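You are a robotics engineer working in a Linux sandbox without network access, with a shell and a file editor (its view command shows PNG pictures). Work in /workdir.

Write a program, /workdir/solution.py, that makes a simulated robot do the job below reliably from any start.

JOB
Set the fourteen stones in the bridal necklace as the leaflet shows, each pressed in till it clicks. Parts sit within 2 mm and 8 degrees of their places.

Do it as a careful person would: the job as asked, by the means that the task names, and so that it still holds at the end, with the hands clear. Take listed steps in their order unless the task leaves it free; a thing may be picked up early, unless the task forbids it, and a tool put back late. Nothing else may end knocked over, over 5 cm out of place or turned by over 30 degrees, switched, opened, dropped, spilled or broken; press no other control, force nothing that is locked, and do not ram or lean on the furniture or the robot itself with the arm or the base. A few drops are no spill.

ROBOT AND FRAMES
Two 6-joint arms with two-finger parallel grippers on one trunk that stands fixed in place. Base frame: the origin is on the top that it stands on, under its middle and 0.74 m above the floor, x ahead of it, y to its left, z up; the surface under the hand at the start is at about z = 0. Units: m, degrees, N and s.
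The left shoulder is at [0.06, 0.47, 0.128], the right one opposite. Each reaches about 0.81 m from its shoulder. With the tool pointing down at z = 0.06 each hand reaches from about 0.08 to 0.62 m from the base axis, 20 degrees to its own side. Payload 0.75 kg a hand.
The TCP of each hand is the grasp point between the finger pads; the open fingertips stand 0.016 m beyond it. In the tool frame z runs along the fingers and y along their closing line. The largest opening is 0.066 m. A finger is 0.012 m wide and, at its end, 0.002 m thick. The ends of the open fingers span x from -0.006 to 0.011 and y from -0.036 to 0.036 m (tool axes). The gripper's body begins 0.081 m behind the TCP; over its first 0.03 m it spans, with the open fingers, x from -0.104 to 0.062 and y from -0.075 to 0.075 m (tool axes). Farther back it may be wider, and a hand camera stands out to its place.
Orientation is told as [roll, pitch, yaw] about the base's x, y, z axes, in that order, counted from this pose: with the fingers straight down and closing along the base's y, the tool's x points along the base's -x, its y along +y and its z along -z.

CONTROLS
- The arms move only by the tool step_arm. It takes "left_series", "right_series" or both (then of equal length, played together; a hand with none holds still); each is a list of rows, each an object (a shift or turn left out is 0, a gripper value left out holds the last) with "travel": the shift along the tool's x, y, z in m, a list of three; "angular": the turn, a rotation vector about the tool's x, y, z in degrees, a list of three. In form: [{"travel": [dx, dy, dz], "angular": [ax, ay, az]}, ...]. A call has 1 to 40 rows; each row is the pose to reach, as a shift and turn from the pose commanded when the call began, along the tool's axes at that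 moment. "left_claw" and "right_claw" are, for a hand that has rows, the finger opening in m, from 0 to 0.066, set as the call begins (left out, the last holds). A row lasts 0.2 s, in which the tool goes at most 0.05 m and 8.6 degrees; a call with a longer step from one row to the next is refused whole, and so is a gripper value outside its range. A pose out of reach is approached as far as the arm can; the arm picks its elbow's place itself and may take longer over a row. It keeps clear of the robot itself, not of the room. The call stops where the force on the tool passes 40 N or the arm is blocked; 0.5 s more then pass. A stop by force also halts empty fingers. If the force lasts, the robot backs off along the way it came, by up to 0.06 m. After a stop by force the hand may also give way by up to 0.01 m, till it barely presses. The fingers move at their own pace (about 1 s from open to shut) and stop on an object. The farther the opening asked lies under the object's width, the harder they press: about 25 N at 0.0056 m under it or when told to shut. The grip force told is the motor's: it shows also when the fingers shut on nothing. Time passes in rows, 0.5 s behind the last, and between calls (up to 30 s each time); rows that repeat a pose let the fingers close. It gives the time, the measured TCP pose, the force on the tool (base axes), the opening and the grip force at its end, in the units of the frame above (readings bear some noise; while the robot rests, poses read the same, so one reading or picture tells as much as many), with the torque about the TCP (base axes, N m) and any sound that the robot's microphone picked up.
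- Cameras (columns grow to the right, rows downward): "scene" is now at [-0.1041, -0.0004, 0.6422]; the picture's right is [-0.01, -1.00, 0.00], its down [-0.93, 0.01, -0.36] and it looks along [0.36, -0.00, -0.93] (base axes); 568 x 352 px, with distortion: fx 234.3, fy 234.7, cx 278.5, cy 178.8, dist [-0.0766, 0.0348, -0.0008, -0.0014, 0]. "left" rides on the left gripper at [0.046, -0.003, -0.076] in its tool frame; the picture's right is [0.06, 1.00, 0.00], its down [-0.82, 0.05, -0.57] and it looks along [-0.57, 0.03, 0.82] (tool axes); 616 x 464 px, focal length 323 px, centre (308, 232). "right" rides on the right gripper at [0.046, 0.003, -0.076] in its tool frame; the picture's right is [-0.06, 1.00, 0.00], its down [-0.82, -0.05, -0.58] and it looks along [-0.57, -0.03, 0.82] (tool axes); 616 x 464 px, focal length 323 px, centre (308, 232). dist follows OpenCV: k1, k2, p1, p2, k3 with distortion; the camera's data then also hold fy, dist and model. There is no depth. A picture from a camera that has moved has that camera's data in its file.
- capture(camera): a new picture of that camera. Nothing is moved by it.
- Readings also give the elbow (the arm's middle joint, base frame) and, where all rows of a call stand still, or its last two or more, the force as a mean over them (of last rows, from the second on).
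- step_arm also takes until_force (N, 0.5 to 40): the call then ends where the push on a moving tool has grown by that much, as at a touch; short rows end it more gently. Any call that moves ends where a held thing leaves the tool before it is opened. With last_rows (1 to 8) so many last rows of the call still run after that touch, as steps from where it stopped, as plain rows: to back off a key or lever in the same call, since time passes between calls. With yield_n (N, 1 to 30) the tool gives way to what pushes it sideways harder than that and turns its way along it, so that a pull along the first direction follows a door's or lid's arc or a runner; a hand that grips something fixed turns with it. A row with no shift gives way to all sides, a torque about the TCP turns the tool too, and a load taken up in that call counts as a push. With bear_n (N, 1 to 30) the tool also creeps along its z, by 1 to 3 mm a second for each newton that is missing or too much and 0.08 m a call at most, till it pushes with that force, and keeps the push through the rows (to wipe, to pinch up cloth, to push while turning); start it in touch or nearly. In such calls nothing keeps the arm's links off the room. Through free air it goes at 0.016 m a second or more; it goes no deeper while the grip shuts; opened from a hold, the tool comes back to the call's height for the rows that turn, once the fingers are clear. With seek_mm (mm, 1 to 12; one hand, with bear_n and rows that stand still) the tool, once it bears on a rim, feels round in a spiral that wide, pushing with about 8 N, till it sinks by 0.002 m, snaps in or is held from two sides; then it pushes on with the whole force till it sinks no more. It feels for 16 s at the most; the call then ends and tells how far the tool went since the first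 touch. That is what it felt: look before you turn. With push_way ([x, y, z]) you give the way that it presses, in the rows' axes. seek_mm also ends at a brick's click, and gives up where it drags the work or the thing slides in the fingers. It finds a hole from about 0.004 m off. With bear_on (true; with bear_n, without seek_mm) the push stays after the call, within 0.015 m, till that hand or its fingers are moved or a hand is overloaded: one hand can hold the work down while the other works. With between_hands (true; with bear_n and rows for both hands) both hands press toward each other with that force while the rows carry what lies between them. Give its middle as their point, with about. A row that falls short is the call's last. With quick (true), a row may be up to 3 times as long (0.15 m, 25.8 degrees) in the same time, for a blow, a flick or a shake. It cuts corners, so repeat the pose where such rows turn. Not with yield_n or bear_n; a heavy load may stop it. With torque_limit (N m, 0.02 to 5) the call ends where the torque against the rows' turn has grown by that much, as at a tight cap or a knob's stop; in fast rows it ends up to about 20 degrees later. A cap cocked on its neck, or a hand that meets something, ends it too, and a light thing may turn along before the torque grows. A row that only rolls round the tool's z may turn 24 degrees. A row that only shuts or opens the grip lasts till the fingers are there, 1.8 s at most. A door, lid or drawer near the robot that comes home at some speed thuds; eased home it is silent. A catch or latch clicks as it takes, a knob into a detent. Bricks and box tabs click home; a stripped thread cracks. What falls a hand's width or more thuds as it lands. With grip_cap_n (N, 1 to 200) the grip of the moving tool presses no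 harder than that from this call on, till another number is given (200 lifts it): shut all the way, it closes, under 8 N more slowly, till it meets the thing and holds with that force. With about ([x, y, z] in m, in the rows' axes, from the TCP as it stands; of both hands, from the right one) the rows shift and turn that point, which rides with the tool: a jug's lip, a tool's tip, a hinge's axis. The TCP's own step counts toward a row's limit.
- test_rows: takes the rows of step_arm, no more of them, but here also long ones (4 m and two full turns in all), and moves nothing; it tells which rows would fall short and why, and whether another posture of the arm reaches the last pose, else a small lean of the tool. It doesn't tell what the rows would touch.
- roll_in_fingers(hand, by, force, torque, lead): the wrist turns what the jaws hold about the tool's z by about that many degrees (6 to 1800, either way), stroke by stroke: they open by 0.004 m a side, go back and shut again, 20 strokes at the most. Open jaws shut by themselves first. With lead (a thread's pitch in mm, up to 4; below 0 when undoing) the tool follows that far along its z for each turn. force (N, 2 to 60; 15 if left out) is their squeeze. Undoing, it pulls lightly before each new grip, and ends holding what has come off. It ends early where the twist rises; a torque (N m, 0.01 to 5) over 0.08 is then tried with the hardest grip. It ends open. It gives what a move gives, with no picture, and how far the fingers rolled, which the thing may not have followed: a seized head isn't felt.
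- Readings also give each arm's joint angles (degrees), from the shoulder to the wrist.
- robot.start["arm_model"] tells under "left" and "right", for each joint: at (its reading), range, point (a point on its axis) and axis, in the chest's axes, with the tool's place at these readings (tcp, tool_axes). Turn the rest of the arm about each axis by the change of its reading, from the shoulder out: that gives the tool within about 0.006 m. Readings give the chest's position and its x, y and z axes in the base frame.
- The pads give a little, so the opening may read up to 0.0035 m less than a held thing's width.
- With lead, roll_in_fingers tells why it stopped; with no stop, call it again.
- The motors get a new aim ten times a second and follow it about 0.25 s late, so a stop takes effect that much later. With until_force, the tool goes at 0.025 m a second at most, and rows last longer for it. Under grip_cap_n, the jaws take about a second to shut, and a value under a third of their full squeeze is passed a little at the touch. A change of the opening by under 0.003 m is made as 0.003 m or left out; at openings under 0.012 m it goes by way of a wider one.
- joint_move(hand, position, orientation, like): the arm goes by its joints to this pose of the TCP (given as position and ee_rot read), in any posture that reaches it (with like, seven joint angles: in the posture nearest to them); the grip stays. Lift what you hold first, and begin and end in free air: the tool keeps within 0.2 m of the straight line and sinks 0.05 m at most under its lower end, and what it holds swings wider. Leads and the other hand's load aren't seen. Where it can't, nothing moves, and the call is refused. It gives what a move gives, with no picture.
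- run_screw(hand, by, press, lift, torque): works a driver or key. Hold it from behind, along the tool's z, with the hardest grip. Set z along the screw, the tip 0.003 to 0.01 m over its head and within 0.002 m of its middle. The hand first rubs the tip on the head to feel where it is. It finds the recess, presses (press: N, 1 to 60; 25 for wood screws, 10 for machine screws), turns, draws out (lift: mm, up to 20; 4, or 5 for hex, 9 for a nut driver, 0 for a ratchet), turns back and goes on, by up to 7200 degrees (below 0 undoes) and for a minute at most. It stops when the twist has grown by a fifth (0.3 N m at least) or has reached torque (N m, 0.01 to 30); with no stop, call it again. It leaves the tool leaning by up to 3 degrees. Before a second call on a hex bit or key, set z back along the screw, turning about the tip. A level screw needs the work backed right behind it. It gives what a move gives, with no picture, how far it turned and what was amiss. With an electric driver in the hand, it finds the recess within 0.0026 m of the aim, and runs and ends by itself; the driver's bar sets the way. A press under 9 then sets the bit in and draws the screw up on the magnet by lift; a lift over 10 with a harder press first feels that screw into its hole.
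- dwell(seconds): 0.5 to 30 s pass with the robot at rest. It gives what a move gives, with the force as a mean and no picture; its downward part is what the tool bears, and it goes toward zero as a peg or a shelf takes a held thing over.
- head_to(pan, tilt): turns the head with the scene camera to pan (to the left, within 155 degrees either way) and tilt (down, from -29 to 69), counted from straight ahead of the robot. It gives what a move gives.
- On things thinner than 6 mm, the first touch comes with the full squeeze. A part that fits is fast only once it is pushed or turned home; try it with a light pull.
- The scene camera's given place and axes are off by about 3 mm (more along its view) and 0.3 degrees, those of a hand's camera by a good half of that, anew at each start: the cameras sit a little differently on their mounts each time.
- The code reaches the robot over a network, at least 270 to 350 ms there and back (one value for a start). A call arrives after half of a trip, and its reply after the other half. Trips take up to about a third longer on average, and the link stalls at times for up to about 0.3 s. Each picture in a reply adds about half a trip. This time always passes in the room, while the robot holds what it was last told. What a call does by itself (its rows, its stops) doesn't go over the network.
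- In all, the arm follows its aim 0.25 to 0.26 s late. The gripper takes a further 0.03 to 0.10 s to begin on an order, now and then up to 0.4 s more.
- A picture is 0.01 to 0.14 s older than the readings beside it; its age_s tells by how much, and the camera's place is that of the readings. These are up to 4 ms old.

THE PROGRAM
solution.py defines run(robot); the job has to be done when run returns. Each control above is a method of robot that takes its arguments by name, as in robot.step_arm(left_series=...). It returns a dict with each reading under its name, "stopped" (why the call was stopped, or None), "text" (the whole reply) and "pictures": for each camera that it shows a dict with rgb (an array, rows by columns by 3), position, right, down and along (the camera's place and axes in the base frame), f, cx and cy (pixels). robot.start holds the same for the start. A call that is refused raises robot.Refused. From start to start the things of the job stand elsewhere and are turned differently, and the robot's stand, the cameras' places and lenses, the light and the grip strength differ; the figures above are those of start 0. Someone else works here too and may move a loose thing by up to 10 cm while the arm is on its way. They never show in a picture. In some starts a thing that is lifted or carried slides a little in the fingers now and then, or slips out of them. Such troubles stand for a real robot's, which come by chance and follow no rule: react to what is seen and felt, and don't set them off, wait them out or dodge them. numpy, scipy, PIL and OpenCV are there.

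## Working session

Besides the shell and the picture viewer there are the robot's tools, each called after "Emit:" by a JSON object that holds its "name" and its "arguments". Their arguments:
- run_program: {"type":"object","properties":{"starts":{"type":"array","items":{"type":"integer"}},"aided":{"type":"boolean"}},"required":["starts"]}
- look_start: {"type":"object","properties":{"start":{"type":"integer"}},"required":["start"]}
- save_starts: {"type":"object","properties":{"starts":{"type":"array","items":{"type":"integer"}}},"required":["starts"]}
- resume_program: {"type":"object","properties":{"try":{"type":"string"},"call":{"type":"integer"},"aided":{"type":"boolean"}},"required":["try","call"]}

Start 0 reads:
time: 0.0
left_position: [0.287, 0.0081, 0.2133]
left_ee_rot: [1.3, 0.7, -0.5]
left_ft_force: [-0.5, -0.3, -0.1]
left_wrist_torque: [0.0, -0.02, -0.01]
left_opening: 0.066
left_finger_force: 0.1
left_joint angles: [63.8, 38.2, 0.0, 35.1, 0.1, 108.2, 63.2]
left_elbow: [0.163, 0.2611, 0.327]
right_position: [0.3228, -0.3729, 0.3331]
right_ee_rot: [-0.3, 0.9, -0.1]
right_ft_force: [-0.3, 0.3, -0.7]
right_wrist_torque: [-0.01, 0.05, 0.01]
right_opening: 0.066
right_finger_force: 0.1
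right_joint angles: [20.3, -11.2, 0.0, 81.9, 0.0, 110.2, 20.3]
right_elbow: [0.0599, -0.4701, 0.4341]
chest position: [0.0001, -0.0, 0.1281]
chest axes: [[1.0, 0.0, 0.0], [0.0, 1.0, 0.0], [0.0, 0.0, 1.0]]
head pan, tilt: [-0.4, 68.8]
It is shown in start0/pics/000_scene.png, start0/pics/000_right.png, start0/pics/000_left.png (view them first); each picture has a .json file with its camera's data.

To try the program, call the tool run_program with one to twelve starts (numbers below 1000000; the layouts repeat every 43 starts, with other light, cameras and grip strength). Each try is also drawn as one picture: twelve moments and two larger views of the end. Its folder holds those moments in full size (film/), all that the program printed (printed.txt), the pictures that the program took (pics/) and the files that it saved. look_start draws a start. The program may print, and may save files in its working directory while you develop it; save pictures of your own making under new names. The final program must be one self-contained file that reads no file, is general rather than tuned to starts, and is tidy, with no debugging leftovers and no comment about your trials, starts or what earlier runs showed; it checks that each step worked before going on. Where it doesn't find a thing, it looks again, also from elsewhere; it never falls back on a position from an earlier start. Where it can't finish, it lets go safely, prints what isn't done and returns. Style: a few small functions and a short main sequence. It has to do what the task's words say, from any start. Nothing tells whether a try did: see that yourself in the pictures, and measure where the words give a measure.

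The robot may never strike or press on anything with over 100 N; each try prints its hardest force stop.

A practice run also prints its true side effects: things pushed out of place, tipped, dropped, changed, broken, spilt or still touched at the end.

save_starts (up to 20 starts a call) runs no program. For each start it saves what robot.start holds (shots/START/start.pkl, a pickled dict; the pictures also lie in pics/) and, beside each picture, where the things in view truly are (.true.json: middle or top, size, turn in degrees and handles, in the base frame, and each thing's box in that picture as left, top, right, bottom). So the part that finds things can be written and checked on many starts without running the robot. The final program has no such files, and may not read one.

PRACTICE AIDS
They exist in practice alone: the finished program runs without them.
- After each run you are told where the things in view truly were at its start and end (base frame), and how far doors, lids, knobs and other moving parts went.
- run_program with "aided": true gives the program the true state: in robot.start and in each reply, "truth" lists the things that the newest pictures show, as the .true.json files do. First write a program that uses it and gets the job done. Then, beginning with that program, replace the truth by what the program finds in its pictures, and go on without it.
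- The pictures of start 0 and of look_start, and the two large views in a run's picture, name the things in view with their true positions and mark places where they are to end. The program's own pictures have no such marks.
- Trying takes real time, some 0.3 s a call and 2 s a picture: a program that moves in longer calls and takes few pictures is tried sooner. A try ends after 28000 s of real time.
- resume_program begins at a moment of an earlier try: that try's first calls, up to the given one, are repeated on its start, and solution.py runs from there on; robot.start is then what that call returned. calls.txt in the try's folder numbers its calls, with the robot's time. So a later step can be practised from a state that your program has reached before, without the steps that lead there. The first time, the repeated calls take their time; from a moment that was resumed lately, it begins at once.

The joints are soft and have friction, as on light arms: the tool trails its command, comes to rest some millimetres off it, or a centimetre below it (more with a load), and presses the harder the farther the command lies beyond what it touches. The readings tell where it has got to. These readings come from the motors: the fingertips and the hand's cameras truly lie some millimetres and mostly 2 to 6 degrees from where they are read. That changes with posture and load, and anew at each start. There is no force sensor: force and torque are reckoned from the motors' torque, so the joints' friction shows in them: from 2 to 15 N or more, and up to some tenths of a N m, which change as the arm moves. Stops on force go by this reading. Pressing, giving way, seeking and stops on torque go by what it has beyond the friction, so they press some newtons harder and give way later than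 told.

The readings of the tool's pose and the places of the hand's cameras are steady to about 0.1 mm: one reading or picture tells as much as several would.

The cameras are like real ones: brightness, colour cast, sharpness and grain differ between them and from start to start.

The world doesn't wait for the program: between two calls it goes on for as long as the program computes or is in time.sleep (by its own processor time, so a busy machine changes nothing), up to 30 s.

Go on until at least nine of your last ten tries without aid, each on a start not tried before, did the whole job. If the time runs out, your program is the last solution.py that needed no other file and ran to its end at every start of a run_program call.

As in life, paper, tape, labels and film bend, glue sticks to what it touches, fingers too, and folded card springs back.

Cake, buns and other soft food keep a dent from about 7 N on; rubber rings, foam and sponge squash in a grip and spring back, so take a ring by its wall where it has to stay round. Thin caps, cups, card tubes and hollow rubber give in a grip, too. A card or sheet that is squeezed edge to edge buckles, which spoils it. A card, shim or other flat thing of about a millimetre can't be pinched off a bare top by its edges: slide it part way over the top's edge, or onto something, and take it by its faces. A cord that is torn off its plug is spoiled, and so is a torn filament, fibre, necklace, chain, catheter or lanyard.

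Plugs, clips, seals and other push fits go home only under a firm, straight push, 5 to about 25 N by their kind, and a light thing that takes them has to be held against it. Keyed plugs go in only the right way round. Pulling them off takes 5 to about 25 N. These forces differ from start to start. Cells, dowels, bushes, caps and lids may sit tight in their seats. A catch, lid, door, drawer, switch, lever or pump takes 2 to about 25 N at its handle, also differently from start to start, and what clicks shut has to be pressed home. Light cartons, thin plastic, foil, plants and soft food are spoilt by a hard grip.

```bash
cd /workdir; ls -laR . | head -50; cat start0/pics/*.json; nproc; free -g; python3 -c "import cv2, scipy, numpy; print(cv2.__version__, scipy.__version__, numpy.__version__)"
```

```text
.:
total 16
drwxr-xr-x  4 agent agent 4096 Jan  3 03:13 .
drwxr-xr-x 22 root  root  4096 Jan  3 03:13 ..
drwxr-xr-x  2 agent agent 4096 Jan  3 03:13 pics
drwxr-xr-x  3 agent agent 4096 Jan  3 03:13 start0

./pics:
total 8
drwxr-xr-x 2 agent agent 4096 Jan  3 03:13 .
drwxr-xr-x 4 agent agent 4096 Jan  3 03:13 ..

./start0:
total 12
drwxr-xr-x 3 agent agent 4096 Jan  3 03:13 .
drwxr-xr-x 4 agent agent 4096 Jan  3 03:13 ..
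drwxr-xr-x 2 agent agent 4096 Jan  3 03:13 pics

./start0/pics:
total 1124
drwxr-xr-x 2 agent agent   4096 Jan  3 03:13 .
drwxr-xr-x 3 agent agent   4096 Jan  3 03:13 ..
-rw-r--r-- 1 agent agent    196 Jan  1  1970 000_left.json
-rw-r--r-- 1 agent agent 433987 Jan  1  1970 000_left.png
-rw-r--r-- 1 agent agent    199 Jan  1  1970 000_right.json
-rw-r--r-- 1 agent agent 403713 Jan  1  1970 000_right.png
-rw-r--r-- 1 agent agent    276 Jan  1  1970 000_scene.json
-rw-r--r-- 1 agent agent 287930 Jan  1  1970 000_scene.png
{"position": [0.2423, 0.0047, 0.289], "right": [-0.0521, 0.9984, 0.0239], "down": [0.8238, 0.0294, 0.5661], "along": [0.5645, 0.0492, -0.824], "f": 322.9, "cx": 308.0, "cy": 232.0, "age_s": 0.033}{"position": [0.278, -0.3692, 0.4088], "right": [0.0596, 0.9982, -0.0054], "down": [0.8254, -0.0462, 0.5626], "along": [0.5613, -0.038, -0.8268], "f": 322.9, "cx": 308.0, "cy": 232.0, "age_s": 0.046}{"position": [-0.1041, -0.0004, 0.6422], "right": [-0.0068, -1.0, 0.0], "down": [-0.932, 0.0064, -0.3624], "along": [0.3623, -0.0025, -0.932], "f": 234.3, "cx": 278.5, "cy": 178.8, "fy": 234.7, "dist": [-0.0766, 0.0348, -0.0008, -0.0014, 0], "model": "radial", "age_s": 0.047}2
               total        used        free      shared  buff/cache   available
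Mem:               3           0           3           0           0           3
Swap:              0           0           0
4.12.0 1.16.1 2.3.5
```

View /workdir/start0/pics/000_scene.png

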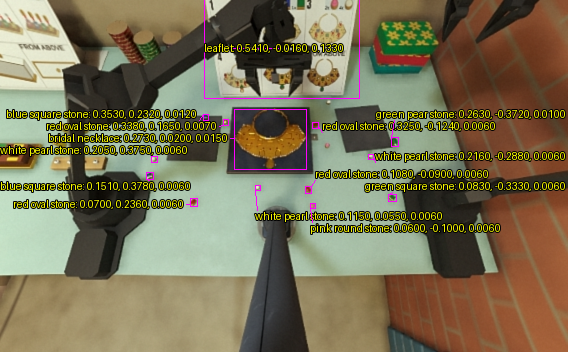

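View /workdir/start0/pics/000_left.png

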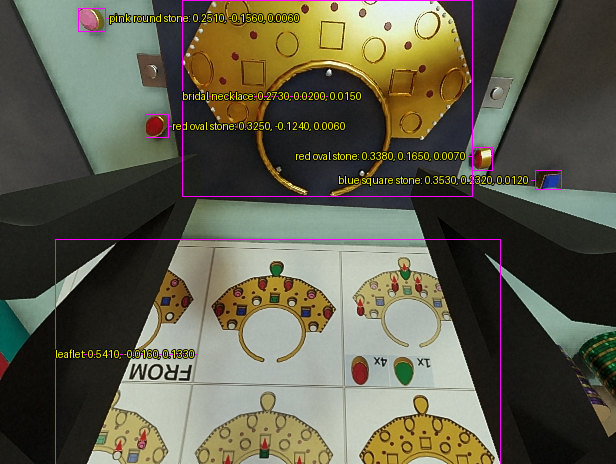

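View /workdir/start0/pics/000_right.png

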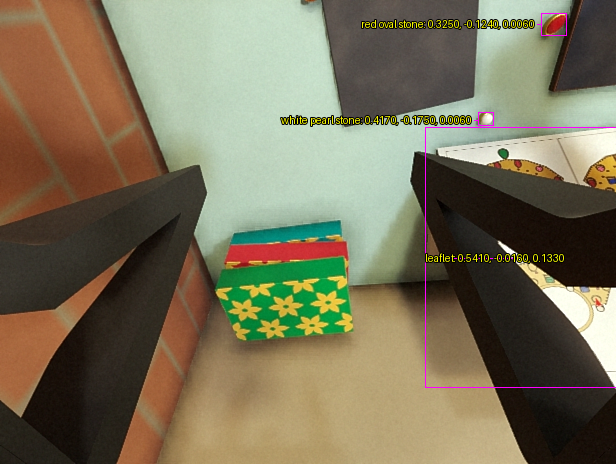

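Emit:
{"name": "save_starts", "arguments": {"starts": [0,1,2,3,4,5,6,7,8,9,10,11,12,13,14,15,16,17,18,19]}}

```text
shots/0: start.pkl, pics/000_scene.true.json, pics/000_right.true.json, pics/000_left.true.json
shots/1: start.pkl, pics/000_scene.true.json, pics/000_right.true.json, pics/000_left.true.json
shots/2: start.pkl, pics/000_scene.true.json, pics/000_right.true.json, pics/000_left.true.json
shots/3: start.pkl, pics/000_scene.true.json, pics/000_right.true.json, pics/000_left.true.json
shots/4: start.pkl, pics/000_scene.true.json, pics/000_right.true.json, pics/000_left.true.json
shots/5: start.pkl, pics/000_scene.true.json, pics/000_right.true.json, pics/000_left.true.json
shots/6: start.pkl, pics/000_scene.true.json, pics/000_right.true.json, pics/000_left.true.json
shots/7: start.pkl, pics/000_scene.true.json, pics/000_right.true.json, pics/000_left.true.json
shots/8: start.pkl, pics/000_scene.true.json, pics/000_right.true.json, pics/000_left.true.json
shots/9: start.pkl, pics/000_scene.true.json, pics/000_right.true.json, pics/000_left.true.json
shots/10: start.pkl, pics/000_scene.true.json, pics/000_right.true.json, pics/000_left.true.json
shots/11: start.pkl, pics/000_scene.true.json, pics/000_right.true.json, pics/000_left.true.json
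shots/12: start.pkl, pics/000_scene.true.json, pics/000_right.true.json, pics/000_left.true.json
shots/13: start.pkl, pics/000_scene.true.json, pics/000_right.true.json, pics/000_left.true.json
shots/14: start.pkl, pics/000_scene.true.json, pics/000_right.true.json, pics/000_left.true.json
shots/15: start.pkl, pics/000_scene.true.json, pics/000_right.true.json, pics/000_left.true.json
shots/16: start.pkl, pics/000_scene.true.json, pics/000_right.true.json, pics/000_left.true.json
shots/17: start.pkl, pics/000_scene.true.json, pics/000_right.true.json, pics/000_left.true.json
shots/18: start.pkl, pics/000_scene.true.json, pics/000_right.true.json, pics/000_left.true.json
shots/19: start.pkl, pics/000_scene.true.json, pics/000_right.true.json, pics/000_left.true.json
```

Emit:
{"name": "look_start", "arguments": {"start": 1}}

```text
time: 0.0
left_position: [0.335, 0.1082, 0.215]
left_ee_rot: [1.0, 0.8, -0.5]
left_ft_force: [0.0, -0.3, -0.1]
left_wrist_torque: [0.06, 0.01, 0.03]
left_opening: 0.0661
left_finger_force: 0.1
left_joint angles: [52.7, 20.4, 0.0, 64.6, 0.1, 96.4, 52.2]
left_elbow: [0.1569, 0.3419, 0.3889]
right_position: [0.3279, -0.1265, 0.2153]
right_ee_rot: [-1.0, 0.8, 0.4]
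right_ft_force: [0.5, -0.5, -0.2]
right_wrist_torque: [0.03, 0.01, 0.01]
right_opening: 0.0661
right_finger_force: 0.1
right_joint angles: [52.0, 16.1, 0.0, 70.9, 0.1, 94.2, 51.6]
right_elbow: [0.146, -0.3591, 0.4]
chest position: [-0.0001, 0.0001, 0.128]
chest axes: [[1.0, 0.0, 0.0], [0.0, 1.0, 0.0], [0.0, 0.0, 1.0]]
head pan, tilt: [-16.6, 60.1]
pictures: runs/002_start1/pics/000_scene.png, runs/002_start1/pics/000_right.png, runs/002_start1/pics/000_left.png
```

```bash
cd /workdir; ls shots/0 shots/0/pics; cat shots/0/pics/000_scene.true.json; echo; cat shots/0/pics/000_left.true.json; python3 -c "
import pickle
s=pickle.load(open('shots/0/start.pkl','rb'))
for k,v in s.items():
    if k!='pictures': print(k, ':', v)
for k,v in s['pictures'].items(): print(k, {a:b for a,b in v.items() if a!='rgb'})
"
```

```text
shots/0:
pics
start.pkl

shots/0/pics:
000_left.json
000_left.png
000_left.true.json
000_right.json
000_right.png
000_right.true.json
000_scene.json
000_scene.png
000_scene.true.json
{"time_s": 0.0, "things": [{"name": "green square stone", "centre": [0.083, -0.333, 0.006], "size": [0.014, 0.014, 0.012], "yaw": 137.0, "tilt": 0, "foot_top_z": [0.0, 0.013], "box": [388, 194, 396, 201]}, {"name": "blue square stone", "centre": [0.353, 0.232, 0.012], "size": [0.014, 0.014, 0.012], "yaw": -170.0, "tilt": 0, "foot_top_z": [0.006, 0.019], "box": [203, 114, 208, 120]}, {"name": "blue square stone", "centre": [0.151, 0.378, 0.006], "size": [0.014, 0.014, 0.012], "yaw": 114.0, "tilt": 0, "foot_top_z": [0.0, 0.013], "box": [146, 172, 153, 179]}, {"name": "white pearl stone", "centre": [0.216, -0.288, 0.006], "size": [0.014, 0.014, 0.012], "yaw": 180.0, "tilt": 0, "foot_top_z": [0.0, 0.013], "box": [368, 154, 373, 159]}, {"name": "white pearl stone", "centre": [0.417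, -0.175, 0.006], "size": [0.014, 0.014, 0.012], "yaw": -2.0, "tilt": 0, "foot_top_z": [0.0, 0.013]}, {"name": "white pearl stone", "centre": [0.205, 0.375, 0.006], "size": [0.014, 0.014, 0.012], "yaw": 145.0, "tilt": 0, "foot_top_z": [0.0, 0.013], "box": [151, 156, 157, 162]}, {"name": "white pearl stone", "centre": [0.115, 0.055, 0.006], "size": [0.014, 0.014, 0.012], "yaw": -139.0, "tilt": 0, "foot_top_z": [0.0, 0.013], "box": [255, 185, 260, 190]}, {"name": "pink round stone", "centre": [0.251, -0.156, 0.006], "size": [0.014, 0.014, 0.012], "yaw": 133.0, "tilt": 0, "foot_top_z": [0.0, 0.013]}, {"name": "pink round stone", "centre": [0.06, -0.1, 0.006], "size": [0.014, 0.014, 0.012], "yaw": 158.0, "tilt": 0, "foot_top_z": [0.0, 0.013], "box": [310, 203, 315, 208]}, {"name": "red oval stone", "centre": [0.108, -0.09, 0.006], "size": [0.014, 0.021, 0.012], "yaw": -63.0, "tilt": 0, "foot_top_z": [0.0, 0.013], "box": [305, 186, 311, 193]}, {"name": "red oval stone", "centre": [0.338, 0.165, 0.007], "size": [0.014, 0.021, 0.012], "yaw": 18.0, "tilt": 90, "foot_top_z": [-0.002, 0.016], "box": [223, 119, 228, 125]}, {"name": "red oval stone", "centre": [0.325, -0.124, 0.006], "size": [0.014, 0.021, 0.012], "yaw": 47.0, "tilt": 0, "foot_top_z": [0.0, 0.013], "box": [312, 122, 318, 128]}, {"name": "red oval stone", "centre": [0.07, 0.236, 0.006], "size": [0.014, 0.021, 0.012], "yaw": -120.0, "tilt": 0, "foot_top_z": [0.0, 0.013], "box": [190, 198, 197, 206]}, {"name": "green pear stone", "centre": [0.263, -0.372, 0.01], "size": [0.021, 0.03, 0.012], "yaw": 79.0, "tilt": 21, "foot_top_z": [-0.001, 0.021], "box": [391, 137, 398, 146]}, {"name": "bridal necklace", "centre": [0.273, 0.02, 0.015], "size": [0.223, 0.212, 0.006], "yaw": -90.0, "tilt": 0, "foot_top_z": [0.012, 0.018],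 "box": [234, 109, 306, 169]}, {"name": "leaflet", "centre": [0.541, -0.016, 0.133], "size": [0.42, 0.193, 0.265], "yaw": -89.0, "tilt": 0, "foot_top_z": [0.0, 0.265], "box": [204, -2, 359, 98]}]}
{"time_s": 0.0, "things": [{"name": "green square stone", "centre": [0.083, -0.333, 0.006], "size": [0.014, 0.014, 0.012], "yaw": 137.0, "tilt": 0, "foot_top_z": [0.0, 0.013]}, {"name": "blue square stone", "centre": [0.353, 0.232, 0.012], "size": [0.014, 0.014, 0.012], "yaw": -170.0, "tilt": 0, "foot_top_z": [0.006, 0.019], "box": [535, 170, 561, 189]}, {"name": "blue square stone", "centre": [0.151, 0.378, 0.006], "size": [0.014, 0.014, 0.012], "yaw": 114.0, "tilt": 0, "foot_top_z": [0.0, 0.013]}, {"name": "white pearl stone", "centre": [0.216, -0.288, 0.006], "size": [0.014, 0.014, 0.012], "yaw": 180.0, "tilt": 0, "foot_top_z": [0.0, 0.013]}, {"name": "white pearl stone", "centre": [0.417, -0.175, 0.006], "size": [0.014, 0.014, 0.012], "yaw": -2.0, "tilt": 0, "foot_top_z": [0.0, 0.013]}, {"name": "white pearl stone", "centre": [0.205, 0.375, 0.006], "size": [0.014, 0.014, 0.012], "yaw": 145.0, "tilt": 0, "foot_top_z": [0.0, 0.013]}, {"name": "white pearl stone", "centre": [0.115, 0.055, 0.006], "size": [0.014, 0.014, 0.012], "yaw": -139.0, "tilt": 0, "foot_top_z": [0.0, 0.013]}, {"name": "pink round stone", "centre": [0.251, -0.156, 0.006], "size": [0.014, 0.014, 0.012], "yaw": 133.0, "tilt": 0, "foot_top_z": [0.0, 0.013], "box": [78, 8, 105, 31]}, {"name": "pink round stone", "centre": [0.06, -0.1, 0.006], "size": [0.014, 0.014, 0.012], "yaw": 158.0, "tilt": 0, "foot_top_z": [0.0, 0.013]}, {"name": "red oval stone", "centre": [0.108, -0.09, 0.006], "size": [0.014, 0.021, 0.012], "yaw": -63.0, "tilt": 0, "foot_top_z": [0.0, 0.013]}, {"name": "red oval stone", "centre": [0.338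, 0.165, 0.007], "size": [0.014, 0.021, 0.012], "yaw": 18.0, "tilt": 90, "foot_top_z": [-0.002, 0.016], "box": [472, 147, 492, 170]}, {"name": "red oval stone", "centre": [0.325, -0.124, 0.006], "size": [0.014, 0.021, 0.012], "yaw": 47.0, "tilt": 0, "foot_top_z": [0.0, 0.013], "box": [145, 114, 168, 137]}, {"name": "red oval stone", "centre": [0.07, 0.236, 0.006], "size": [0.014, 0.021, 0.012], "yaw": -120.0, "tilt": 0, "foot_top_z": [0.0, 0.013]}, {"name": "green pear stone", "centre": [0.263, -0.372, 0.01], "size": [0.021, 0.03, 0.012], "yaw": 79.0, "tilt": 21, "foot_top_z": [-0.001, 0.021]}, {"name": "bridal necklace", "centre": [0.273, 0.02, 0.015], "size": [0.223, 0.212, 0.006], "yaw": -90.0, "tilt": 0, "foot_top_z": [0.012, 0.018], "box": [182, 0, 472, 196]}, {"name": "leaflet", "centre": [0.541, -0.016, 0.133], "size": [0.42, 0.193, 0.265], "yaw": -89.0, "tilt": 0, "foot_top_z": [0.0, 0.265], "box": [55, 239, 500, 464]}]}stopped : None
text : time: 0.0
left_position: [0.287, 0.0081, 0.2133]
left_ee_rot: [1.3, 0.7, -0.5]
left_ft_force: [-0.5, -0.3, -0.1]
left_wrist_torque: [0.0, -0.02, -0.01]
left_opening: 0.066
left_finger_force: 0.1
left_joint angles: [63.8, 38.2, 0.0, 35.1, 0.1, 108.2, 63.2]
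left_elbow: [0.163, 0.2611, 0.327]
right_position: [0.3228, -0.3729, 0.3331]
right_ee_rot: [-0.3, 0.9, -0.1]
right_ft_force: [-0.3, 0.3, -0.7]
right_wrist_torque: [-0.01, 0.05, 0.01]
right_opening: 0.066
right_finger_force: 0.1
right_joint angles: [20.3, -11.2, 0.0, 81.9, 0.0, 110.2, 20.3]
right_elbow: [0.0599, -0.4701, 0.4341]
chest position: [0.0001, -0.0, 0.1281]
chest axes: [[1.0, 0.0, 0.0], [0.0, 1.0, 0.0], [0.0, 0.0, 1.0]]
head pan, tilt: [-0.4, 68.8]
time : 0.0
left_position : [0.287, 0.0081, 0.2133]
left_ee_rot : [1.3, 0.7, -0.5]
left_ft_force : [-0.5, -0.3, -0.1]
left_wrist_torque : [0.0, -0.02, -0.01]
left_opening : 0.066
left_finger_force : 0.1
left_joint angles : [63.8, 38.2, 0.0, 35.1, 0.1, 108.2, 63.2]
left_elbow : [0.163, 0.2611, 0.327]
right_position : [0.3228, -0.3729, 0.3331]
right_ee_rot : [-0.3, 0.9, -0.1]
right_ft_force : [-0.3, 0.3, -0.7]
right_wrist_torque : [-0.01, 0.05, 0.01]
right_opening : 0.066
right_finger_force : 0.1
right_joint angles : [20.3, -11.2, 0.0, 81.9, 0.0, 110.2, 20.3]
right_elbow : [0.0599, -0.4701, 0.4341]
chest position : [0.0001, -0.0, 0.1281]
chest axes : [[1.0, 0.0, 0.0], [0.0, 1.0, 0.0], [0.0, 0.0, 1.0]]
head pan, tilt : [-0.4, 68.8]
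arm_model : {'left': {'at': [63.79, 38.22, 0.0, 35.1, 0.09, 108.18, 63.24], 'range': [[-175.0, 175.0], [-104.0, 70.0], [0.0, 0.0], [2.0, 178.0], [-175.0, 175.0], [-105.0, 126.0], [-175.0, 175.0]], 'point': [[0.06, 0.47, -0.048], [0.06, 0.47, 0.0], [0.06, 0.47, 0.0], [0.1626, 0.2615, 0.1989], [0.2472, 0.0896, 0.2563], [0.2895, 0.0037, 0.285], [0.2882, 0.006, 0.1803]], 'axis': [[0.0, 0.0, -1.0], [0.8972, 0.4416, 0.0], [0.0, 0.0, 0.0], [0.8972, 0.4416, 0.0], [-0.423, 0.8594, -0.2871], [0.8974, 0.4412, -0.0016], [0.0129, -0.0227, 0.9997]], 'slides': [False, False, False, False, False, False, False], 'tcp': [0.287, 0.0082, 0.0853], 'tool_axes': [[-0.9999, 0.0092, 0.0123], [0.0095, 0.9997, 0.0226], [-0.0121, 0.0227, -0.9997]]}, 'right': {'at': [20.26, -11.19, 0.0, 81.93, 0.05, 110.24, 20.34], 'range': [[-175.0, 175.0], [-104.0, 70.0], [0.0, 0.0], [2.0, 178.0], [-175.0, 175.0], [-105.0, 126.0], [-175.0, 175.0]], 'point': [[0.06, -0.47, -0.048], [0.06, -0.47, 0.0], [0.06, -0.47, 0.0], [0.0602, -0.4699, 0.3059], [0.2374, -0.4045, 0.3718], [0.3259, -0.3719, 0.4048], [0.3242, -0.3724, 0.3001]], 'axis': [[0.0, 0.0, 1.0], [-0.3462, 0.9381, 0.0], [0.0, 0.0, 0.0], [-0.3462, 0.9381, 0.0], [0.8857, 0.3269, 0.3297], [-0.3465, 0.9381, 0.0008], [-0.0165, -0.0053, -0.9999]], 'slides': [False, False, False, False, False, False, False], 'tcp': [0.3227, -0.3729, 0.2051], 'tool_axes': [[-0.9999, 0.002, 0.0157], [0.0019, 1.0, -0.0053], [-0.0157, -0.0053, -0.9999]]}}
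scene {'position': array([-1.041e-01, -4.000e-04,  6.422e-01]), 'right': array([-0.0068, -1.    ,  0.    ]), 'down': array([-0.932 ,  0.0064, -0.3624]), 'along': array([ 0.3623, -0.0025, -0.932 ]), 'f': 234.3, 'cx': 278.5, 'cy': 178.8, 'fy': 234.7, 'dist': array([-0.0766,  0.0348, -0.0008, -0.0014,  0.    ]), 'model': 'radial', 'age_s': 0.047}
right {'position': array([ 0.278 , -0.3692,  0.4088]), 'right': array([ 0.0596,  0.9982, -0.0054]), 'down': array([ 0.8254, -0.0462,  0.5626]), 'along': array([ 0.5613, -0.038 , -0.8268]), 'f': 322.9, 'cx': 308.0, 'cy': 232.0, 'age_s': 0.046}
left {'position': array([0.2423, 0.0047, 0.289 ]), 'right': array([-0.0521,  0.9984,  0.0239]), 'down': array([0.8238, 0.0294, 0.5661]), 'along': array([ 0.5645,  0.0492, -0.824 ]), 'f': 322.9, 'cx': 308.0, 'cy': 232.0, 'age_s': 0.033}
```

View /workdir/runs/002_start1/pics/000_scene.png

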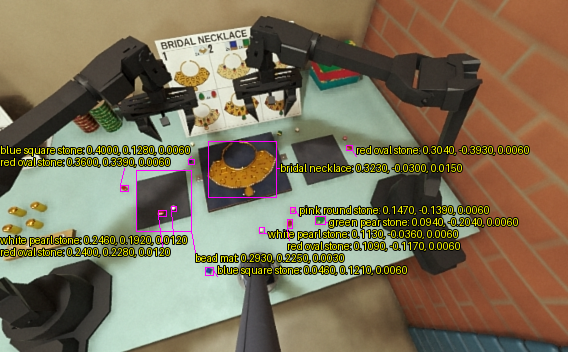

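Emit:
{"name": "save_starts", "arguments": {"starts": [20,21,22,23,24,25,26,27,28,29,30,31,32,33,34,35,36,37,38,39]}}

```text
shots/20: start.pkl, pics/000_scene.true.json, pics/000_right.true.json, pics/000_left.true.json
shots/21: start.pkl, pics/000_scene.true.json, pics/000_right.true.json, pics/000_left.true.json
shots/22: start.pkl, pics/000_scene.true.json, pics/000_right.true.json, pics/000_left.true.json
shots/23: start.pkl, pics/000_scene.true.json, pics/000_right.true.json, pics/000_left.true.json
shots/24: start.pkl, pics/000_scene.true.json, pics/000_right.true.json, pics/000_left.true.json
shots/25: start.pkl, pics/000_scene.true.json, pics/000_right.true.json, pics/000_left.true.json
shots/26: start.pkl, pics/000_scene.true.json, pics/000_right.true.json, pics/000_left.true.json
shots/27: start.pkl, pics/000_scene.true.json, pics/000_right.true.json, pics/000_left.true.json
shots/28: start.pkl, pics/000_scene.true.json, pics/000_right.true.json, pics/000_left.true.json
shots/29: start.pkl, pics/000_scene.true.json, pics/000_right.true.json, pics/000_left.true.json
shots/30: start.pkl, pics/000_scene.true.json, pics/000_right.true.json, pics/000_left.true.json
shots/31: start.pkl, pics/000_scene.true.json, pics/000_right.true.json, pics/000_left.true.json
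shots/32: start.pkl, pics/000_scene.true.json, pics/000_right.true.json, pics/000_left.true.json
shots/33: start.pkl, pics/000_scene.true.json, pics/000_right.true.json, pics/000_left.true.json
shots/34: start.pkl, pics/000_scene.true.json, pics/000_right.true.json, pics/000_left.true.json
shots/35: start.pkl, pics/000_scene.true.json, pics/000_right.true.json, pics/000_left.true.json
shots/36: start.pkl, pics/000_scene.true.json, pics/000_right.true.json, pics/000_left.true.json
shots/37: start.pkl, pics/000_scene.true.json, pics/000_right.true.json, pics/000_left.true.json
shots/38: start.pkl, pics/000_scene.true.json, pics/000_right.true.json, pics/000_left.true.json
shots/39: start.pkl, pics/000_scene.true.json, pics/000_right.true.json, pics/000_left.true.json
```

Emit:
{"name": "save_starts", "arguments": {"starts": [40,41,42,43,44]}}

```text
shots/40: start.pkl, pics/000_scene.true.json, pics/000_right.true.json, pics/000_left.true.json
shots/41: start.pkl, pics/000_scene.true.json, pics/000_right.true.json, pics/000_left.true.json
shots/42: start.pkl, pics/000_scene.true.json, pics/000_right.true.json, pics/000_left.true.json
shots/43: start.pkl, pics/000_scene.true.json, pics/000_right.true.json, pics/000_left.true.json
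shots/44: start.pkl, pics/000_scene.true.json, pics/000_right.true.json, pics/000_left.true.json
```

```bash
cd /workdir; cat > tab.py <<'E'
import json,sys,glob
for s in map(int,sys.argv[1:]):
    th={}
    for c in ['scene','left','right']:
        for t in json.load(open(f'shots/{s}/pics/000_{c}.true.json'))['things']:
            th[(t['name'],tuple(t['centre']))]=t
    print('START',s)
    for t in th.values():
        print('  ',t['name'].ljust(20),t['centre'],t['size'],t['yaw'],t['tilt'],t['foot_top_z'],{k:v for k,v in t.items() if k not in('name','centre','size','yaw','tilt','foot_top_z','box')} or '')
E
python3 tab.py 1 2 3 4 5
```

```text
START 1
   green square stone   [0.433, -0.185, 0.006] [0.014, 0.014, 0.012] -35.0 0 [0.0, 0.013] 
   blue square stone    [0.046, 0.121, 0.006] [0.014, 0.014, 0.012] -126.0 0 [0.0, 0.013] 
   blue square stone    [0.4, 0.128, 0.006] [0.014, 0.014, 0.012] 25.0 0 [0.0, 0.013] 
   white pearl stone    [0.428, -0.249, 0.006] [0.014, 0.014, 0.012] 109.0 0 [0.0, 0.013] 
   white pearl stone    [0.113, -0.036, 0.006] [0.014, 0.014, 0.012] 68.0 0 [0.0, 0.013] 
   white pearl stone    [0.47, 0.114, 0.006] [0.014, 0.014, 0.012] 21.0 0 [0.0, 0.013] 
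   white pearl stone    [0.246, 0.192, 0.012] [0.014, 0.014, 0.012] 59.0 0 [0.006, 0.019] 
   pink round stone     [0.147, -0.139, 0.006] [0.014, 0.014, 0.012] -24.0 0 [0.0, 0.013] 
   pink round stone     [0.346, -0.396, 0.006] [0.014, 0.014, 0.012] 96.0 0 [0.0, 0.013] 
   red oval stone       [0.109, -0.117, 0.006] [0.014, 0.021, 0.012] -128.0 0 [0.0, 0.013] 
   red oval stone       [0.24, 0.228, 0.012] [0.014, 0.021, 0.012] 3.0 0 [0.006, 0.019] 
   red oval stone       [0.304, -0.393, 0.006] [0.014, 0.021, 0.012] -36.0 0 [0.0, 0.013] 
   red oval stone       [0.36, 0.339, 0.006] [0.014, 0.021, 0.012] -45.0 0 [0.0, 0.013] 
   green pear stone     [0.094, -0.204, 0.006] [0.021, 0.03, 0.012] -179.0 0 [0.0, 0.013] 
   bridal necklace      [0.323, -0.03, 0.015] [0.223, 0.212, 0.006] -90.0 0 [0.012, 0.018] 
   bead mat             [0.293, 0.225, 0.003] [0.155, 0.165, 0.006] -90.0 0 [0.0, 0.006] 
START 2
   green square stone   [0.306, -0.281, 0.012] [0.014, 0.014, 0.012] -161.0 0 [0.006, 0.019] 
   blue square stone    [0.151, -0.046, 0.006] [0.014, 0.014, 0.012] -79.0 0 [0.0, 0.013] 
   blue square stone    [0.186, 0.392, 0.006] [0.014, 0.014, 0.012] -146.0 0 [0.0, 0.013] 
   white pearl stone    [0.208, -0.213, 0.006] [0.014, 0.014, 0.012] 35.0 0 [0.0, 0.013] 
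   white pearl stone    [0.108, -0.06, 0.006] [0.014, 0.014, 0.012] 1.0 0 [0.0, 0.013] 
   white pearl stone    [0.139, 0.056, 0.006] [0.014, 0.014, 0.012] -157.0 0 [0.0, 0.013] 
   white pearl stone    [0.24, 0.162, 0.007] [0.014, 0.014, 0.012] 107.0 90 [-0.002, 0.015] 
   pink round stone     [0.168, -0.24, 0.006] [0.014, 0.014, 0.012] 125.0 0 [0.0, 0.013] 
   pink round stone     [0.152, -0.114, 0.006] [0.014, 0.014, 0.012] -45.0 0 [0.0, 0.013] 
   red oval stone       [0.099, -0.229, 0.006] [0.014, 0.021, 0.012] 77.0 0 [0.0, 0.013] 
   red oval stone       [0.154, 0.329, 0.006] [0.014, 0.021, 0.012] 50.0 0 [0.0, 0.013] 
   red oval stone       [0.256, -0.192, 0.006] [0.014, 0.021, 0.012] -95.0 0 [0.0, 0.013] 
   red oval stone       [0.232, 0.206, 0.01] [0.014, 0.021, 0.012] -49.0 30 [-0.002, 0.021] 
   green pear stone     [0.335, -0.18, 0.011] [0.021, 0.03, 0.012] -163.0 23 [-0.002, 0.023] 
   bridal necklace      [0.323, -0.03, 0.015] [0.223, 0.212, 0.006] -90.0 0 [0.012, 0.018] 
   bead mat             [0.292, -0.298, 0.003] [0.155, 0.165, 0.006] -86.0 0 [0.0, 0.006] 
START 3
   green square stone   [0.173, -0.082, 0.006] [0.014, 0.014, 0.012] 11.0 0 [0.0, 0.013] 
   blue square stone    [0.186, 0.354, 0.006] [0.014, 0.014, 0.012] 178.0 0 [0.0, 0.013] 
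   blue square stone    [0.332, 0.375, 0.006] [0.014, 0.014, 0.012] -51.0 0 [0.0, 0.013] 
   white pearl stone    [0.161, -0.135, 0.006] [0.014, 0.014, 0.012] -105.0 0 [0.0, 0.013] 
   white pearl stone    [0.255, -0.289, 0.012] [0.014, 0.014, 0.012] 175.0 0 [0.006, 0.019] 
   white pearl stone    [0.457, 0.133, 0.006] [0.014, 0.014, 0.012] 140.0 0 [0.0, 0.013] 
   white pearl stone    [0.284, 0.144, 0.012] [0.014, 0.014, 0.012] 60.0 0 [0.006, 0.019] 
   pink round stone     [0.144, -0.051, 0.006] [0.014, 0.014, 0.012] -93.0 0 [0.0, 0.013] 
   pink round stone     [0.171, -0.392, 0.006] [0.014, 0.014, 0.012] 123.0 0 [0.0, 0.013] 
   red oval stone       [0.29, -0.306, 0.012] [0.014, 0.021, 0.012] 76.0 0 [0.006, 0.019] 
   red oval stone       [0.464, 0.307, 0.006] [0.014, 0.021, 0.012] -157.0 0 [0.0, 0.013] 
   red oval stone       [0.39, -0.22, 0.006] [0.014, 0.021, 0.012] -164.0 0 [0.0, 0.013] 
   red oval stone       [0.087, 0.014, 0.006] [0.014, 0.021, 0.012] -44.0 0 [0.0, 0.013] 
   green pear stone     [0.273, -0.38, 0.012] [0.021, 0.03, 0.012] -67.0 0 [0.006, 0.019] 
   bridal necklace      [0.323, -0.03, 0.015] [0.223, 0.212, 0.006] -90.0 0 [0.012, 0.018] 
   bead mat             [0.31, 0.216, 0.003] [0.155, 0.165, 0.006] -88.0 0 [0.0, 0.006] 
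START 4
   green square stone   [0.055, -0.293, 0.006] [0.014, 0.014, 0.012] -50.0 0 [0.0, 0.013] 
   blue square stone    [0.148, 0.37, 0.006] [0.014, 0.014, 0.012] -11.0 0 [0.0, 0.013] 
   blue square stone    [0.005, 0.097, 0.006] [0.014, 0.014, 0.012] -64.0 0 [0.0, 0.013] 
   white pearl stone    [0.261, -0.395, 0.006] [0.014, 0.014, 0.012] 111.0 0 [0.0, 0.013] 
   white pearl stone    [0.195, -0.264, 0.012] [0.014, 0.014, 0.012] 130.0 0 [0.006, 0.019] 
   white pearl stone    [0.244, 0.272, 0.012] [0.014, 0.014, 0.012] -162.0 0 [0.006, 0.019] 
   white pearl stone    [0.289, 0.263, 0.012] [0.014, 0.014, 0.012] 55.0 0 [0.006, 0.019] 
   pink round stone     [0.076, -0.245, 0.006] [0.014, 0.014, 0.012] 147.0 0 [0.0, 0.013] 
   pink round stone     [0.003, -0.265, 0.006] [0.014, 0.014, 0.012] 44.0 0 [0.0, 0.013] 
   red oval stone       [0.119, -0.122, 0.006] [0.014, 0.021, 0.012] -158.0 0 [0.0, 0.013] 
   red oval stone       [0.422, 0.086, 0.006] [0.014, 0.021, 0.012] -168.0 0 [0.0, 0.013] 
   red oval stone       [0.178, -0.168, 0.006] [0.014, 0.021, 0.012] -87.0 0 [0.0, 0.013] 
   red oval stone       [0.27, 0.17, 0.012] [0.014, 0.021, 0.012] -73.0 0 [0.006, 0.019] 
   green pear stone     [0.364, -0.359, 0.006] [0.021, 0.03, 0.012] 7.0 0 [0.0, 0.013] 
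   bridal necklace      [0.273, -0.03, 0.015] [0.223, 0.212, 0.006] -90.0 0 [0.012, 0.018] 
   leaflet              [0.557, 0.02, 0.133] [0.42, 0.193, 0.265] -93.0 0 [0.0, 0.265] 
START 5
   green square stone   [0.288, 0.113, 0.006] [0.014, 0.014, 0.012] -35.0 0 [0.0, 0.013] 
   blue square stone    [0.408, 0.283, 0.012] [0.014, 0.014, 0.012] 83.0 0 [0.006, 0.019] 
   blue square stone    [0.173, 0.24, 0.006] [0.014, 0.014, 0.012] -113.0 0 [0.0, 0.013] 
   white pearl stone    [0.096, -0.22, 0.006] [0.014, 0.014, 0.012] -73.0 0 [0.0, 0.013] 
   white pearl stone    [0.445, -0.238, 0.006] [0.014, 0.014, 0.012] -174.0 0 [0.0, 0.013] 
   white pearl stone    [0.313, 0.404, 0.006] [0.014, 0.014, 0.012] 6.0 0 [0.0, 0.013] 
   white pearl stone    [0.094, 0.209, 0.006] [0.014, 0.014, 0.012] 115.0 0 [0.0, 0.013] 
   pink round stone     [0.058, -0.238, 0.006] [0.014, 0.014, 0.012] -113.0 0 [0.0, 0.013] 
   pink round stone     [0.444, -0.379, 0.006] [0.014, 0.014, 0.012] -122.0 0 [0.0, 0.013] 
   red oval stone       [0.353, -0.208, 0.012] [0.014, 0.021, 0.012] -66.0 0 [0.006, 0.019] 
   red oval stone       [0.105, 0.074, 0.006] [0.014, 0.021, 0.012] 80.0 0 [0.0, 0.013] 
   red oval stone       [0.281, -0.283, 0.012] [0.014, 0.021, 0.012] 5.0 0 [0.006, 0.019] 
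   red oval stone       [0.399, 0.112, 0.006] [0.014, 0.021, 0.012] 118.0 0 [0.0, 0.013] 
   green pear stone     [0.244, -0.459, 0.006] [0.021, 0.03, 0.012] -53.0 0 [0.0, 0.013] 
   bead mat             [0.338, 0.231, 0.003] [0.155, 0.165, 0.006] -100.0 0 [0.0, 0.006] 
   bridal necklace      [0.323, -0.03, 0.015] [0.223, 0.212, 0.006] -90.0 0 [0.012, 0.018] 
```

```bash
cd /workdir; cat > tab2.py <<'E'
import json,sys,glob,pickle
import numpy as np
allp=[]
for s in range(45):
    th={}
    for c in ['scene','left','right']:
        for t in json.load(open(f'shots/{s}/pics/000_{c}.true.json'))['things']:
            th[(t['name'],tuple(t['centre']))]=t
    st=[t for t in th.values() if 'stone' in t['name']]
    oth=[(t['name'],t['centre'],t['yaw']) for t in th.values() if 'stone' not in t['name']]
    S=pickle.load(open(f'shots/{s}/start.pkl','rb'))
    print(s,len(st),[(t['name'][:-6],t['tilt'],t['centre'][2]) for t in st if t['tilt']>0],oth, S['head pan, tilt'])
    allp+=[t['centre'] for t in st]
allp=np.array(allp);print(allp.min(0),allp.max(0))
import matplotlib; matplotlib.use('Agg'); import matplotlib.pyplot as plt
plt.figure(figsize=(10,7));plt.scatter(-allp[:,1],allp[:,0],c=allp[:,2]);plt.axis('equal');plt.savefig('pics/allp.png')
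E
python3 tab2.py
```

```text
0 14 [('red oval', 90, 0.007), ('green pear', 21, 0.01)] [('bridal necklace', [0.273, 0.02, 0.015], -90.0), ('leaflet', [0.541, -0.016, 0.133], -89.0)] [-0.4, 68.8]
1 14 [] [('bridal necklace', [0.323, -0.03, 0.015], -90.0), ('bead mat', [0.293, 0.225, 0.003], -90.0)] [-16.6, 60.1]
2 14 [('white pearl', 90, 0.007), ('red oval', 30, 0.01), ('green pear', 23, 0.011)] [('bridal necklace', [0.323, -0.03, 0.015], -90.0), ('bead mat', [0.292, -0.298, 0.003], -86.0)] [-0.8, 68.8]
3 14 [] [('bridal necklace', [0.323, -0.03, 0.015], -90.0), ('bead mat', [0.31, 0.216, 0.003], -88.0)] [-9.5, 60.6]
4 14 [] [('bridal necklace', [0.273, -0.03, 0.015], -90.0), ('leaflet', [0.557, 0.02, 0.133], -93.0)] [-7.9, 61.8]
5 14 [] [('bead mat', [0.338, 0.231, 0.003], -100.0), ('bridal necklace', [0.323, -0.03, 0.015], -90.0)] [0.1, 63.9]
6 14 [('red oval', 25, 0.01)] [('bridal necklace', [0.323, -0.03, 0.015], -90.0), ('bead mat', [0.289, 0.229, 0.003], -92.0)] [7.7, 66.8]
7 14 [] [('leaflet', [0.514, -0.01, 0.133], -85.0), ('bridal necklace', [0.273, 0.02, 0.015], -90.0)] [4.3, 61.3]
8 13 [('red oval', 90, 0.007)] [('bead mat', [0.293, -0.285, 0.003], -90.0), ('leaflet', [0.575, -0.136, 0.133], -81.0), ('bridal necklace', [0.323, -0.03, 0.015], -90.0)] [10.5, 68.8]
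9 14 [('green square', 90, 0.007)] [('bead mat', [0.317, -0.324, 0.003], -87.0), ('bridal necklace', [0.323, -0.08, 0.015], -90.0)] [-15.4, 60.8]
10 12 [] [('bridal necklace', [0.323, -0.03, 0.015], -90.0), ('bead mat', [0.324, 0.199, 0.003], -87.0), ('leaflet', [0.592, -0.093, 0.133], -95.0), ('bead mat', [0.293, -0.285, 0.003], -90.0)] [-4.1, 53.9]
11 13 [('green square', 90, 0.007), ('red oval', 33, 0.012), ('green pear', 18, 0.01)] [('bridal necklace', [0.323, -0.03, 0.015], -90.0), ('bead mat', [0.293, 0.225, 0.003], -90.0), ('bead mat', [0.293, -0.285, 0.003], -90.0)] [-7.7, 61.2]
12 14 [] [('bead mat', [0.248, -0.251, 0.003], -73.0), ('bridal necklace', [0.273, 0.02, 0.015], -90.0)] [-1.4, 68.8]
13 14 [] [('bead mat', [0.317, -0.246, 0.003], -89.0), ('bridal necklace', [0.323, 0.02, 0.015], -90.0)] [6.9, 62.5]
14 14 [('pink round', 129, 0.007)] [('bridal necklace', [0.323, -0.03, 0.015], -90.0), ('leaflet', [0.573, -0.016, 0.133], -98.0)] [3.5, 56.5]
15 13 [('pink round', 90, 0.007)] [('bridal necklace', [0.323, -0.03, 0.015], -90.0), ('bead mat', [0.319, 0.237, 0.003], -99.0), ('bead mat', [0.293, -0.285, 0.003], -90.0)] [13.6, 66.7]
16 14 [] [('bridal necklace', [0.273, 0.02, 0.015], -90.0), ('bead mat', [0.243, -0.235, 0.003], -90.0)] [-12.5, 66.0]
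17 11 [] [('bead mat', [0.293, -0.335, 0.003], -90.0), ('bridal necklace', [0.323, -0.08, 0.015], -90.0), ('bead mat', [0.294, 0.153, 0.003], -85.0), ('leaflet', [0.581, -0.137, 0.133], -90.0)] [-14.8, 64.9]
18 14 [('white pearl', 35, 0.009)] [('bead mat', [0.296, -0.313, 0.003], -85.0), ('bridal necklace', [0.323, -0.03, 0.015], -90.0)] [8.1, 64.1]
19 14 [('blue square', 29, 0.009), ('white pearl', 90, 0.007)] [('bridal necklace', [0.323, -0.03, 0.015], -90.0), ('leaflet', [0.567, 0.032, 0.133], -89.0)] [7.2, 65.3]
20 14 [] [('bridal necklace', [0.273, 0.02, 0.015], -90.0), ('bead mat', [0.232, -0.23, 0.003], -90.0)] [-1.6, 62.9]
21 14 [('green square', 90, 0.007), ('red oval', 29, 0.01), ('red oval', 36, 0.011)] [('bridal necklace', [0.273, 0.02, 0.015], -90.0), ('leaflet', [0.536, 0.015, 0.133], -92.0)] [-12.4, 64.9]
22 13 [('pink round', 90, 0.007), ('red oval', 26, 0.01), ('red oval', 32, 0.009)] [('bridal necklace', [0.323, 0.02, 0.015], -90.0), ('bead mat', [0.293, -0.235, 0.003], -90.0), ('bead mat', [0.216, 0.302, 0.003], -72.0)] [-0.8, 57.5]
23 14 [('blue square', 90, 0.007)] [('bridal necklace', [0.323, -0.08, 0.015], -90.0), ('bead mat', [0.418, 0.177, 0.003], -113.0)] [-15.5, 66.7]
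24 14 [('blue square', 90, 0.007), ('green pear', 33, 0.011)] [('bridal necklace', [0.273, 0.02, 0.015], -90.0), ('leaflet', [0.56, -0.021, 0.133], -95.0)] [8.7, 68.0]
25 10 [('green pear', 26, 0.01)] [('bridal necklace', [0.323, -0.03, 0.015], -90.0), ('bead mat', [0.293, 0.225, 0.003], -90.0), ('bead mat', [0.291, -0.297, 0.003], -90.0), ('leaflet', [0.608, -0.053, 0.133], -88.0), ('eid gift carton', [0.664, -0.49, 0.1], 93.0), ('eid gift carton', [0.662, -0.49, 0.06], 87.0)] [-4.8, 55.1]
26 12 [('red oval', 27, 0.01)] [('bridal necklace', [0.273, 0.02, 0.015], -90.0), ('leaflet', [0.545, 0.084, 0.133], -87.0), ('bead mat', [0.229, -0.248, 0.003], -83.0), ('bead mat', [0.282, 0.268, 0.003], -84.0)] [3.2, 66.3]
27 14 [('white pearl', 15, 0.008), ('red oval', 15, 0.008)] [('bead mat', [0.268, -0.315, 0.003], -64.0), ('bridal necklace', [0.273, -0.03, 0.015], -90.0)] [10.1, 62.9]
28 13 [('white pearl', 90, 0.007)] [('bead mat', [0.302, 0.2, 0.003], -90.0), ('bridal necklace', [0.323, -0.03, 0.015], -90.0), ('bead mat', [0.293, -0.285, 0.003], -90.0)] [10.5, 63.4]
29 14 [] [('bridal necklace', [0.323, 0.02, 0.015], -90.0), ('bead mat', [0.291, -0.272, 0.003], -83.0)] [15.3, 56.1]
30 13 [('green square', 90, 0.007)] [('bridal necklace', [0.323, -0.03, 0.015], -90.0), ('bead mat', [0.293, 0.225, 0.003], -90.0), ('leaflet', [0.616, 0.007, 0.133], -89.0)] [-16.8, 64.5]
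31 14 [('white pearl', 129, 0.007), ('red oval', 12, 0.008), ('red oval', 90, 0.007)] [('bridal necklace', [0.323, 0.02, 0.015], -90.0), ('bead mat', [0.326, -0.257, 0.003], -79.0)] [5.9, 61.5]
32 14 [('white pearl', 90, 0.007), ('red oval', 130, 0.007), ('green pear', 13, 0.011)] [('bridal necklace', [0.323, -0.03, 0.015], -90.0), ('bead mat', [0.287, -0.277, 0.003], -79.0)] [3.0, 67.3]
33 14 [] [('bridal necklace', [0.273, 0.02, 0.015], -90.0), ('bead mat', [0.239, -0.258, 0.003], -91.0)] [1.5, 63.2]
34 13 [('red oval', 90, 0.007)] [('bridal necklace', [0.323, -0.08, 0.015], -90.0), ('bead mat', [0.293, 0.168, 0.003], -85.0), ('bead mat', [0.293, -0.335, 0.003], -90.0)] [-32.5, 56.7]
35 13 [] [('bridal necklace', [0.323, -0.03, 0.015], -90.0), ('bead mat', [0.293, 0.225, 0.003], -90.0), ('leaflet', [0.607, 0.032, 0.133], -90.0)] [-8.5, 64.3]
36 13 [] [('bridal necklace', [0.323, 0.02, 0.015], -90.0), ('bead mat', [0.249, -0.245, 0.003], -60.0), ('bead mat', [0.293, 0.275, 0.003], -90.0)] [16.1, 61.4]
37 14 [('white pearl', 90, 0.007), ('white pearl', 129, 0.007)] [('gold attar cap', [0.31, 0.53, 0.017], 0.0), ('bead mat', [0.238, -0.323, 0.003], -90.0)] [-12.8, 54.8]
38 14 [] [('bead mat', [0.293, -0.285, 0.003], -90.0), ('bridal necklace', [0.323, -0.03, 0.015], -90.0)] [3.7, 62.8]
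39 14 [] [('gold attar cap', [0.36, 0.58, 0.017], 0.0), ('gold attar cap', [0.305, 0.58, 0.017], 0.0)] [-3.3, 68.6]
40 14 [('green square', 90, 0.007), ('white pearl', 90, 0.007)] [('bridal necklace', [0.273, -0.03, 0.015], -90.0), ('leaflet', [0.536, -0.028, 0.133], -87.0)] [-6.4, 62.9]
41 14 [('red oval', 24, 0.009)] [('bead mat', [0.293, -0.235, 0.003], -90.0), ('bridal necklace', [0.323, 0.02, 0.015], -90.0)] [-2.5, 58.0]
42 14 [('red oval', 90, 0.007)] [('bridal necklace', [0.273, 0.02, 0.015], -90.0), ('bead mat', [0.232, 0.276, 0.003], -92.0)] [11.9, 60.2]
43 14 [('red oval', 90, 0.007), ('green pear', 21, 0.01)] [('bridal necklace', [0.273, 0.02, 0.015], -90.0), ('bead mat', [0.319, -0.279, 0.003], -83.0)] [-4.1, 64.4]
44 14 [] [('bridal necklace', [0.323, -0.03, 0.015], -90.0), ('bead mat', [0.293, 0.225, 0.003], -90.0)] [5.1, 62.6]
[ 0.003 -0.473  0.006] [0.532 0.459 0.012]Traceback (most recent call last):
  File "/workdir/tab2.py", line 15, in <module>
    import matplotlib; matplotlib.use('Agg'); import matplotlib.pyplot as plt
    ^^^^^^^^^^^^^^^^^
ModuleNotFoundError: No module named 'matplotlib'
```

```bash
cd /workdir; cat > mont.py <<'E'
import cv2,sys,numpy as np
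def mont(files,cols,scale=1.0,out='pics/m.png',labels=None):
    ims=[f if not isinstance(f,str) else cv2.imread(f) for f in files]
    ims=[cv2.resize(i,None,fx=scale,fy=scale,interpolation=cv2.INTER_CUBIC if scale>1 else cv2.INTER_AREA) for i in ims]
    h=max(i.shape[0] for i in ims);w=max(i.shape[1] for i in ims)
    rows=(len(ims)+cols-1)//cols
    M=np.zeros((rows*h,cols*w,3),np.uint8)
    for k,i in enumerate(ims):
        i=i.copy()
        if labels: cv2.putText(i,str(labels[k]),(3,14),0,0.45,(0,0,0),3);cv2.putText(i,str(labels[k]),(3,14),0,0.45,(0,255,255),1)
        M[k//cols*h:k//cols*h+i.shape[0],k%cols*w:k%cols*w+i.shape[1]]=i
    cv2.imwrite(out,M)
if __name__=='__main__':
    mont(sys.argv[4:],int(sys.argv[1]),float(sys.argv[2]),sys.argv[3],[f.split('/')[-1][:-4] for f in sys.argv[4:]])
E
python3 -c "
from mont import *
mont([f'shots/{s}/pics/000_scene.png' for s in (8,10,17,25,26,35)],2,1.5,'pics/m.png')
mont([f'shots/{s}/pics/000_left.png' for s in (4,7,14,19,21,24)],3,1,'pics/m2.png')
"; pip list 2>/dev/null; which gcc g++ cc
```

```text
which: no gcc in (/usr/local/sbin:/usr/local/bin:/usr/sbin:/usr/bin:/sbin:/bin)
which: no g++ in (/usr/local/sbin:/usr/local/bin:/usr/sbin:/usr/bin:/sbin:/bin)
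which: no cc in (/usr/local/sbin:/usr/local/bin:/usr/sbin:/usr/bin:/sbin:/bin)
```

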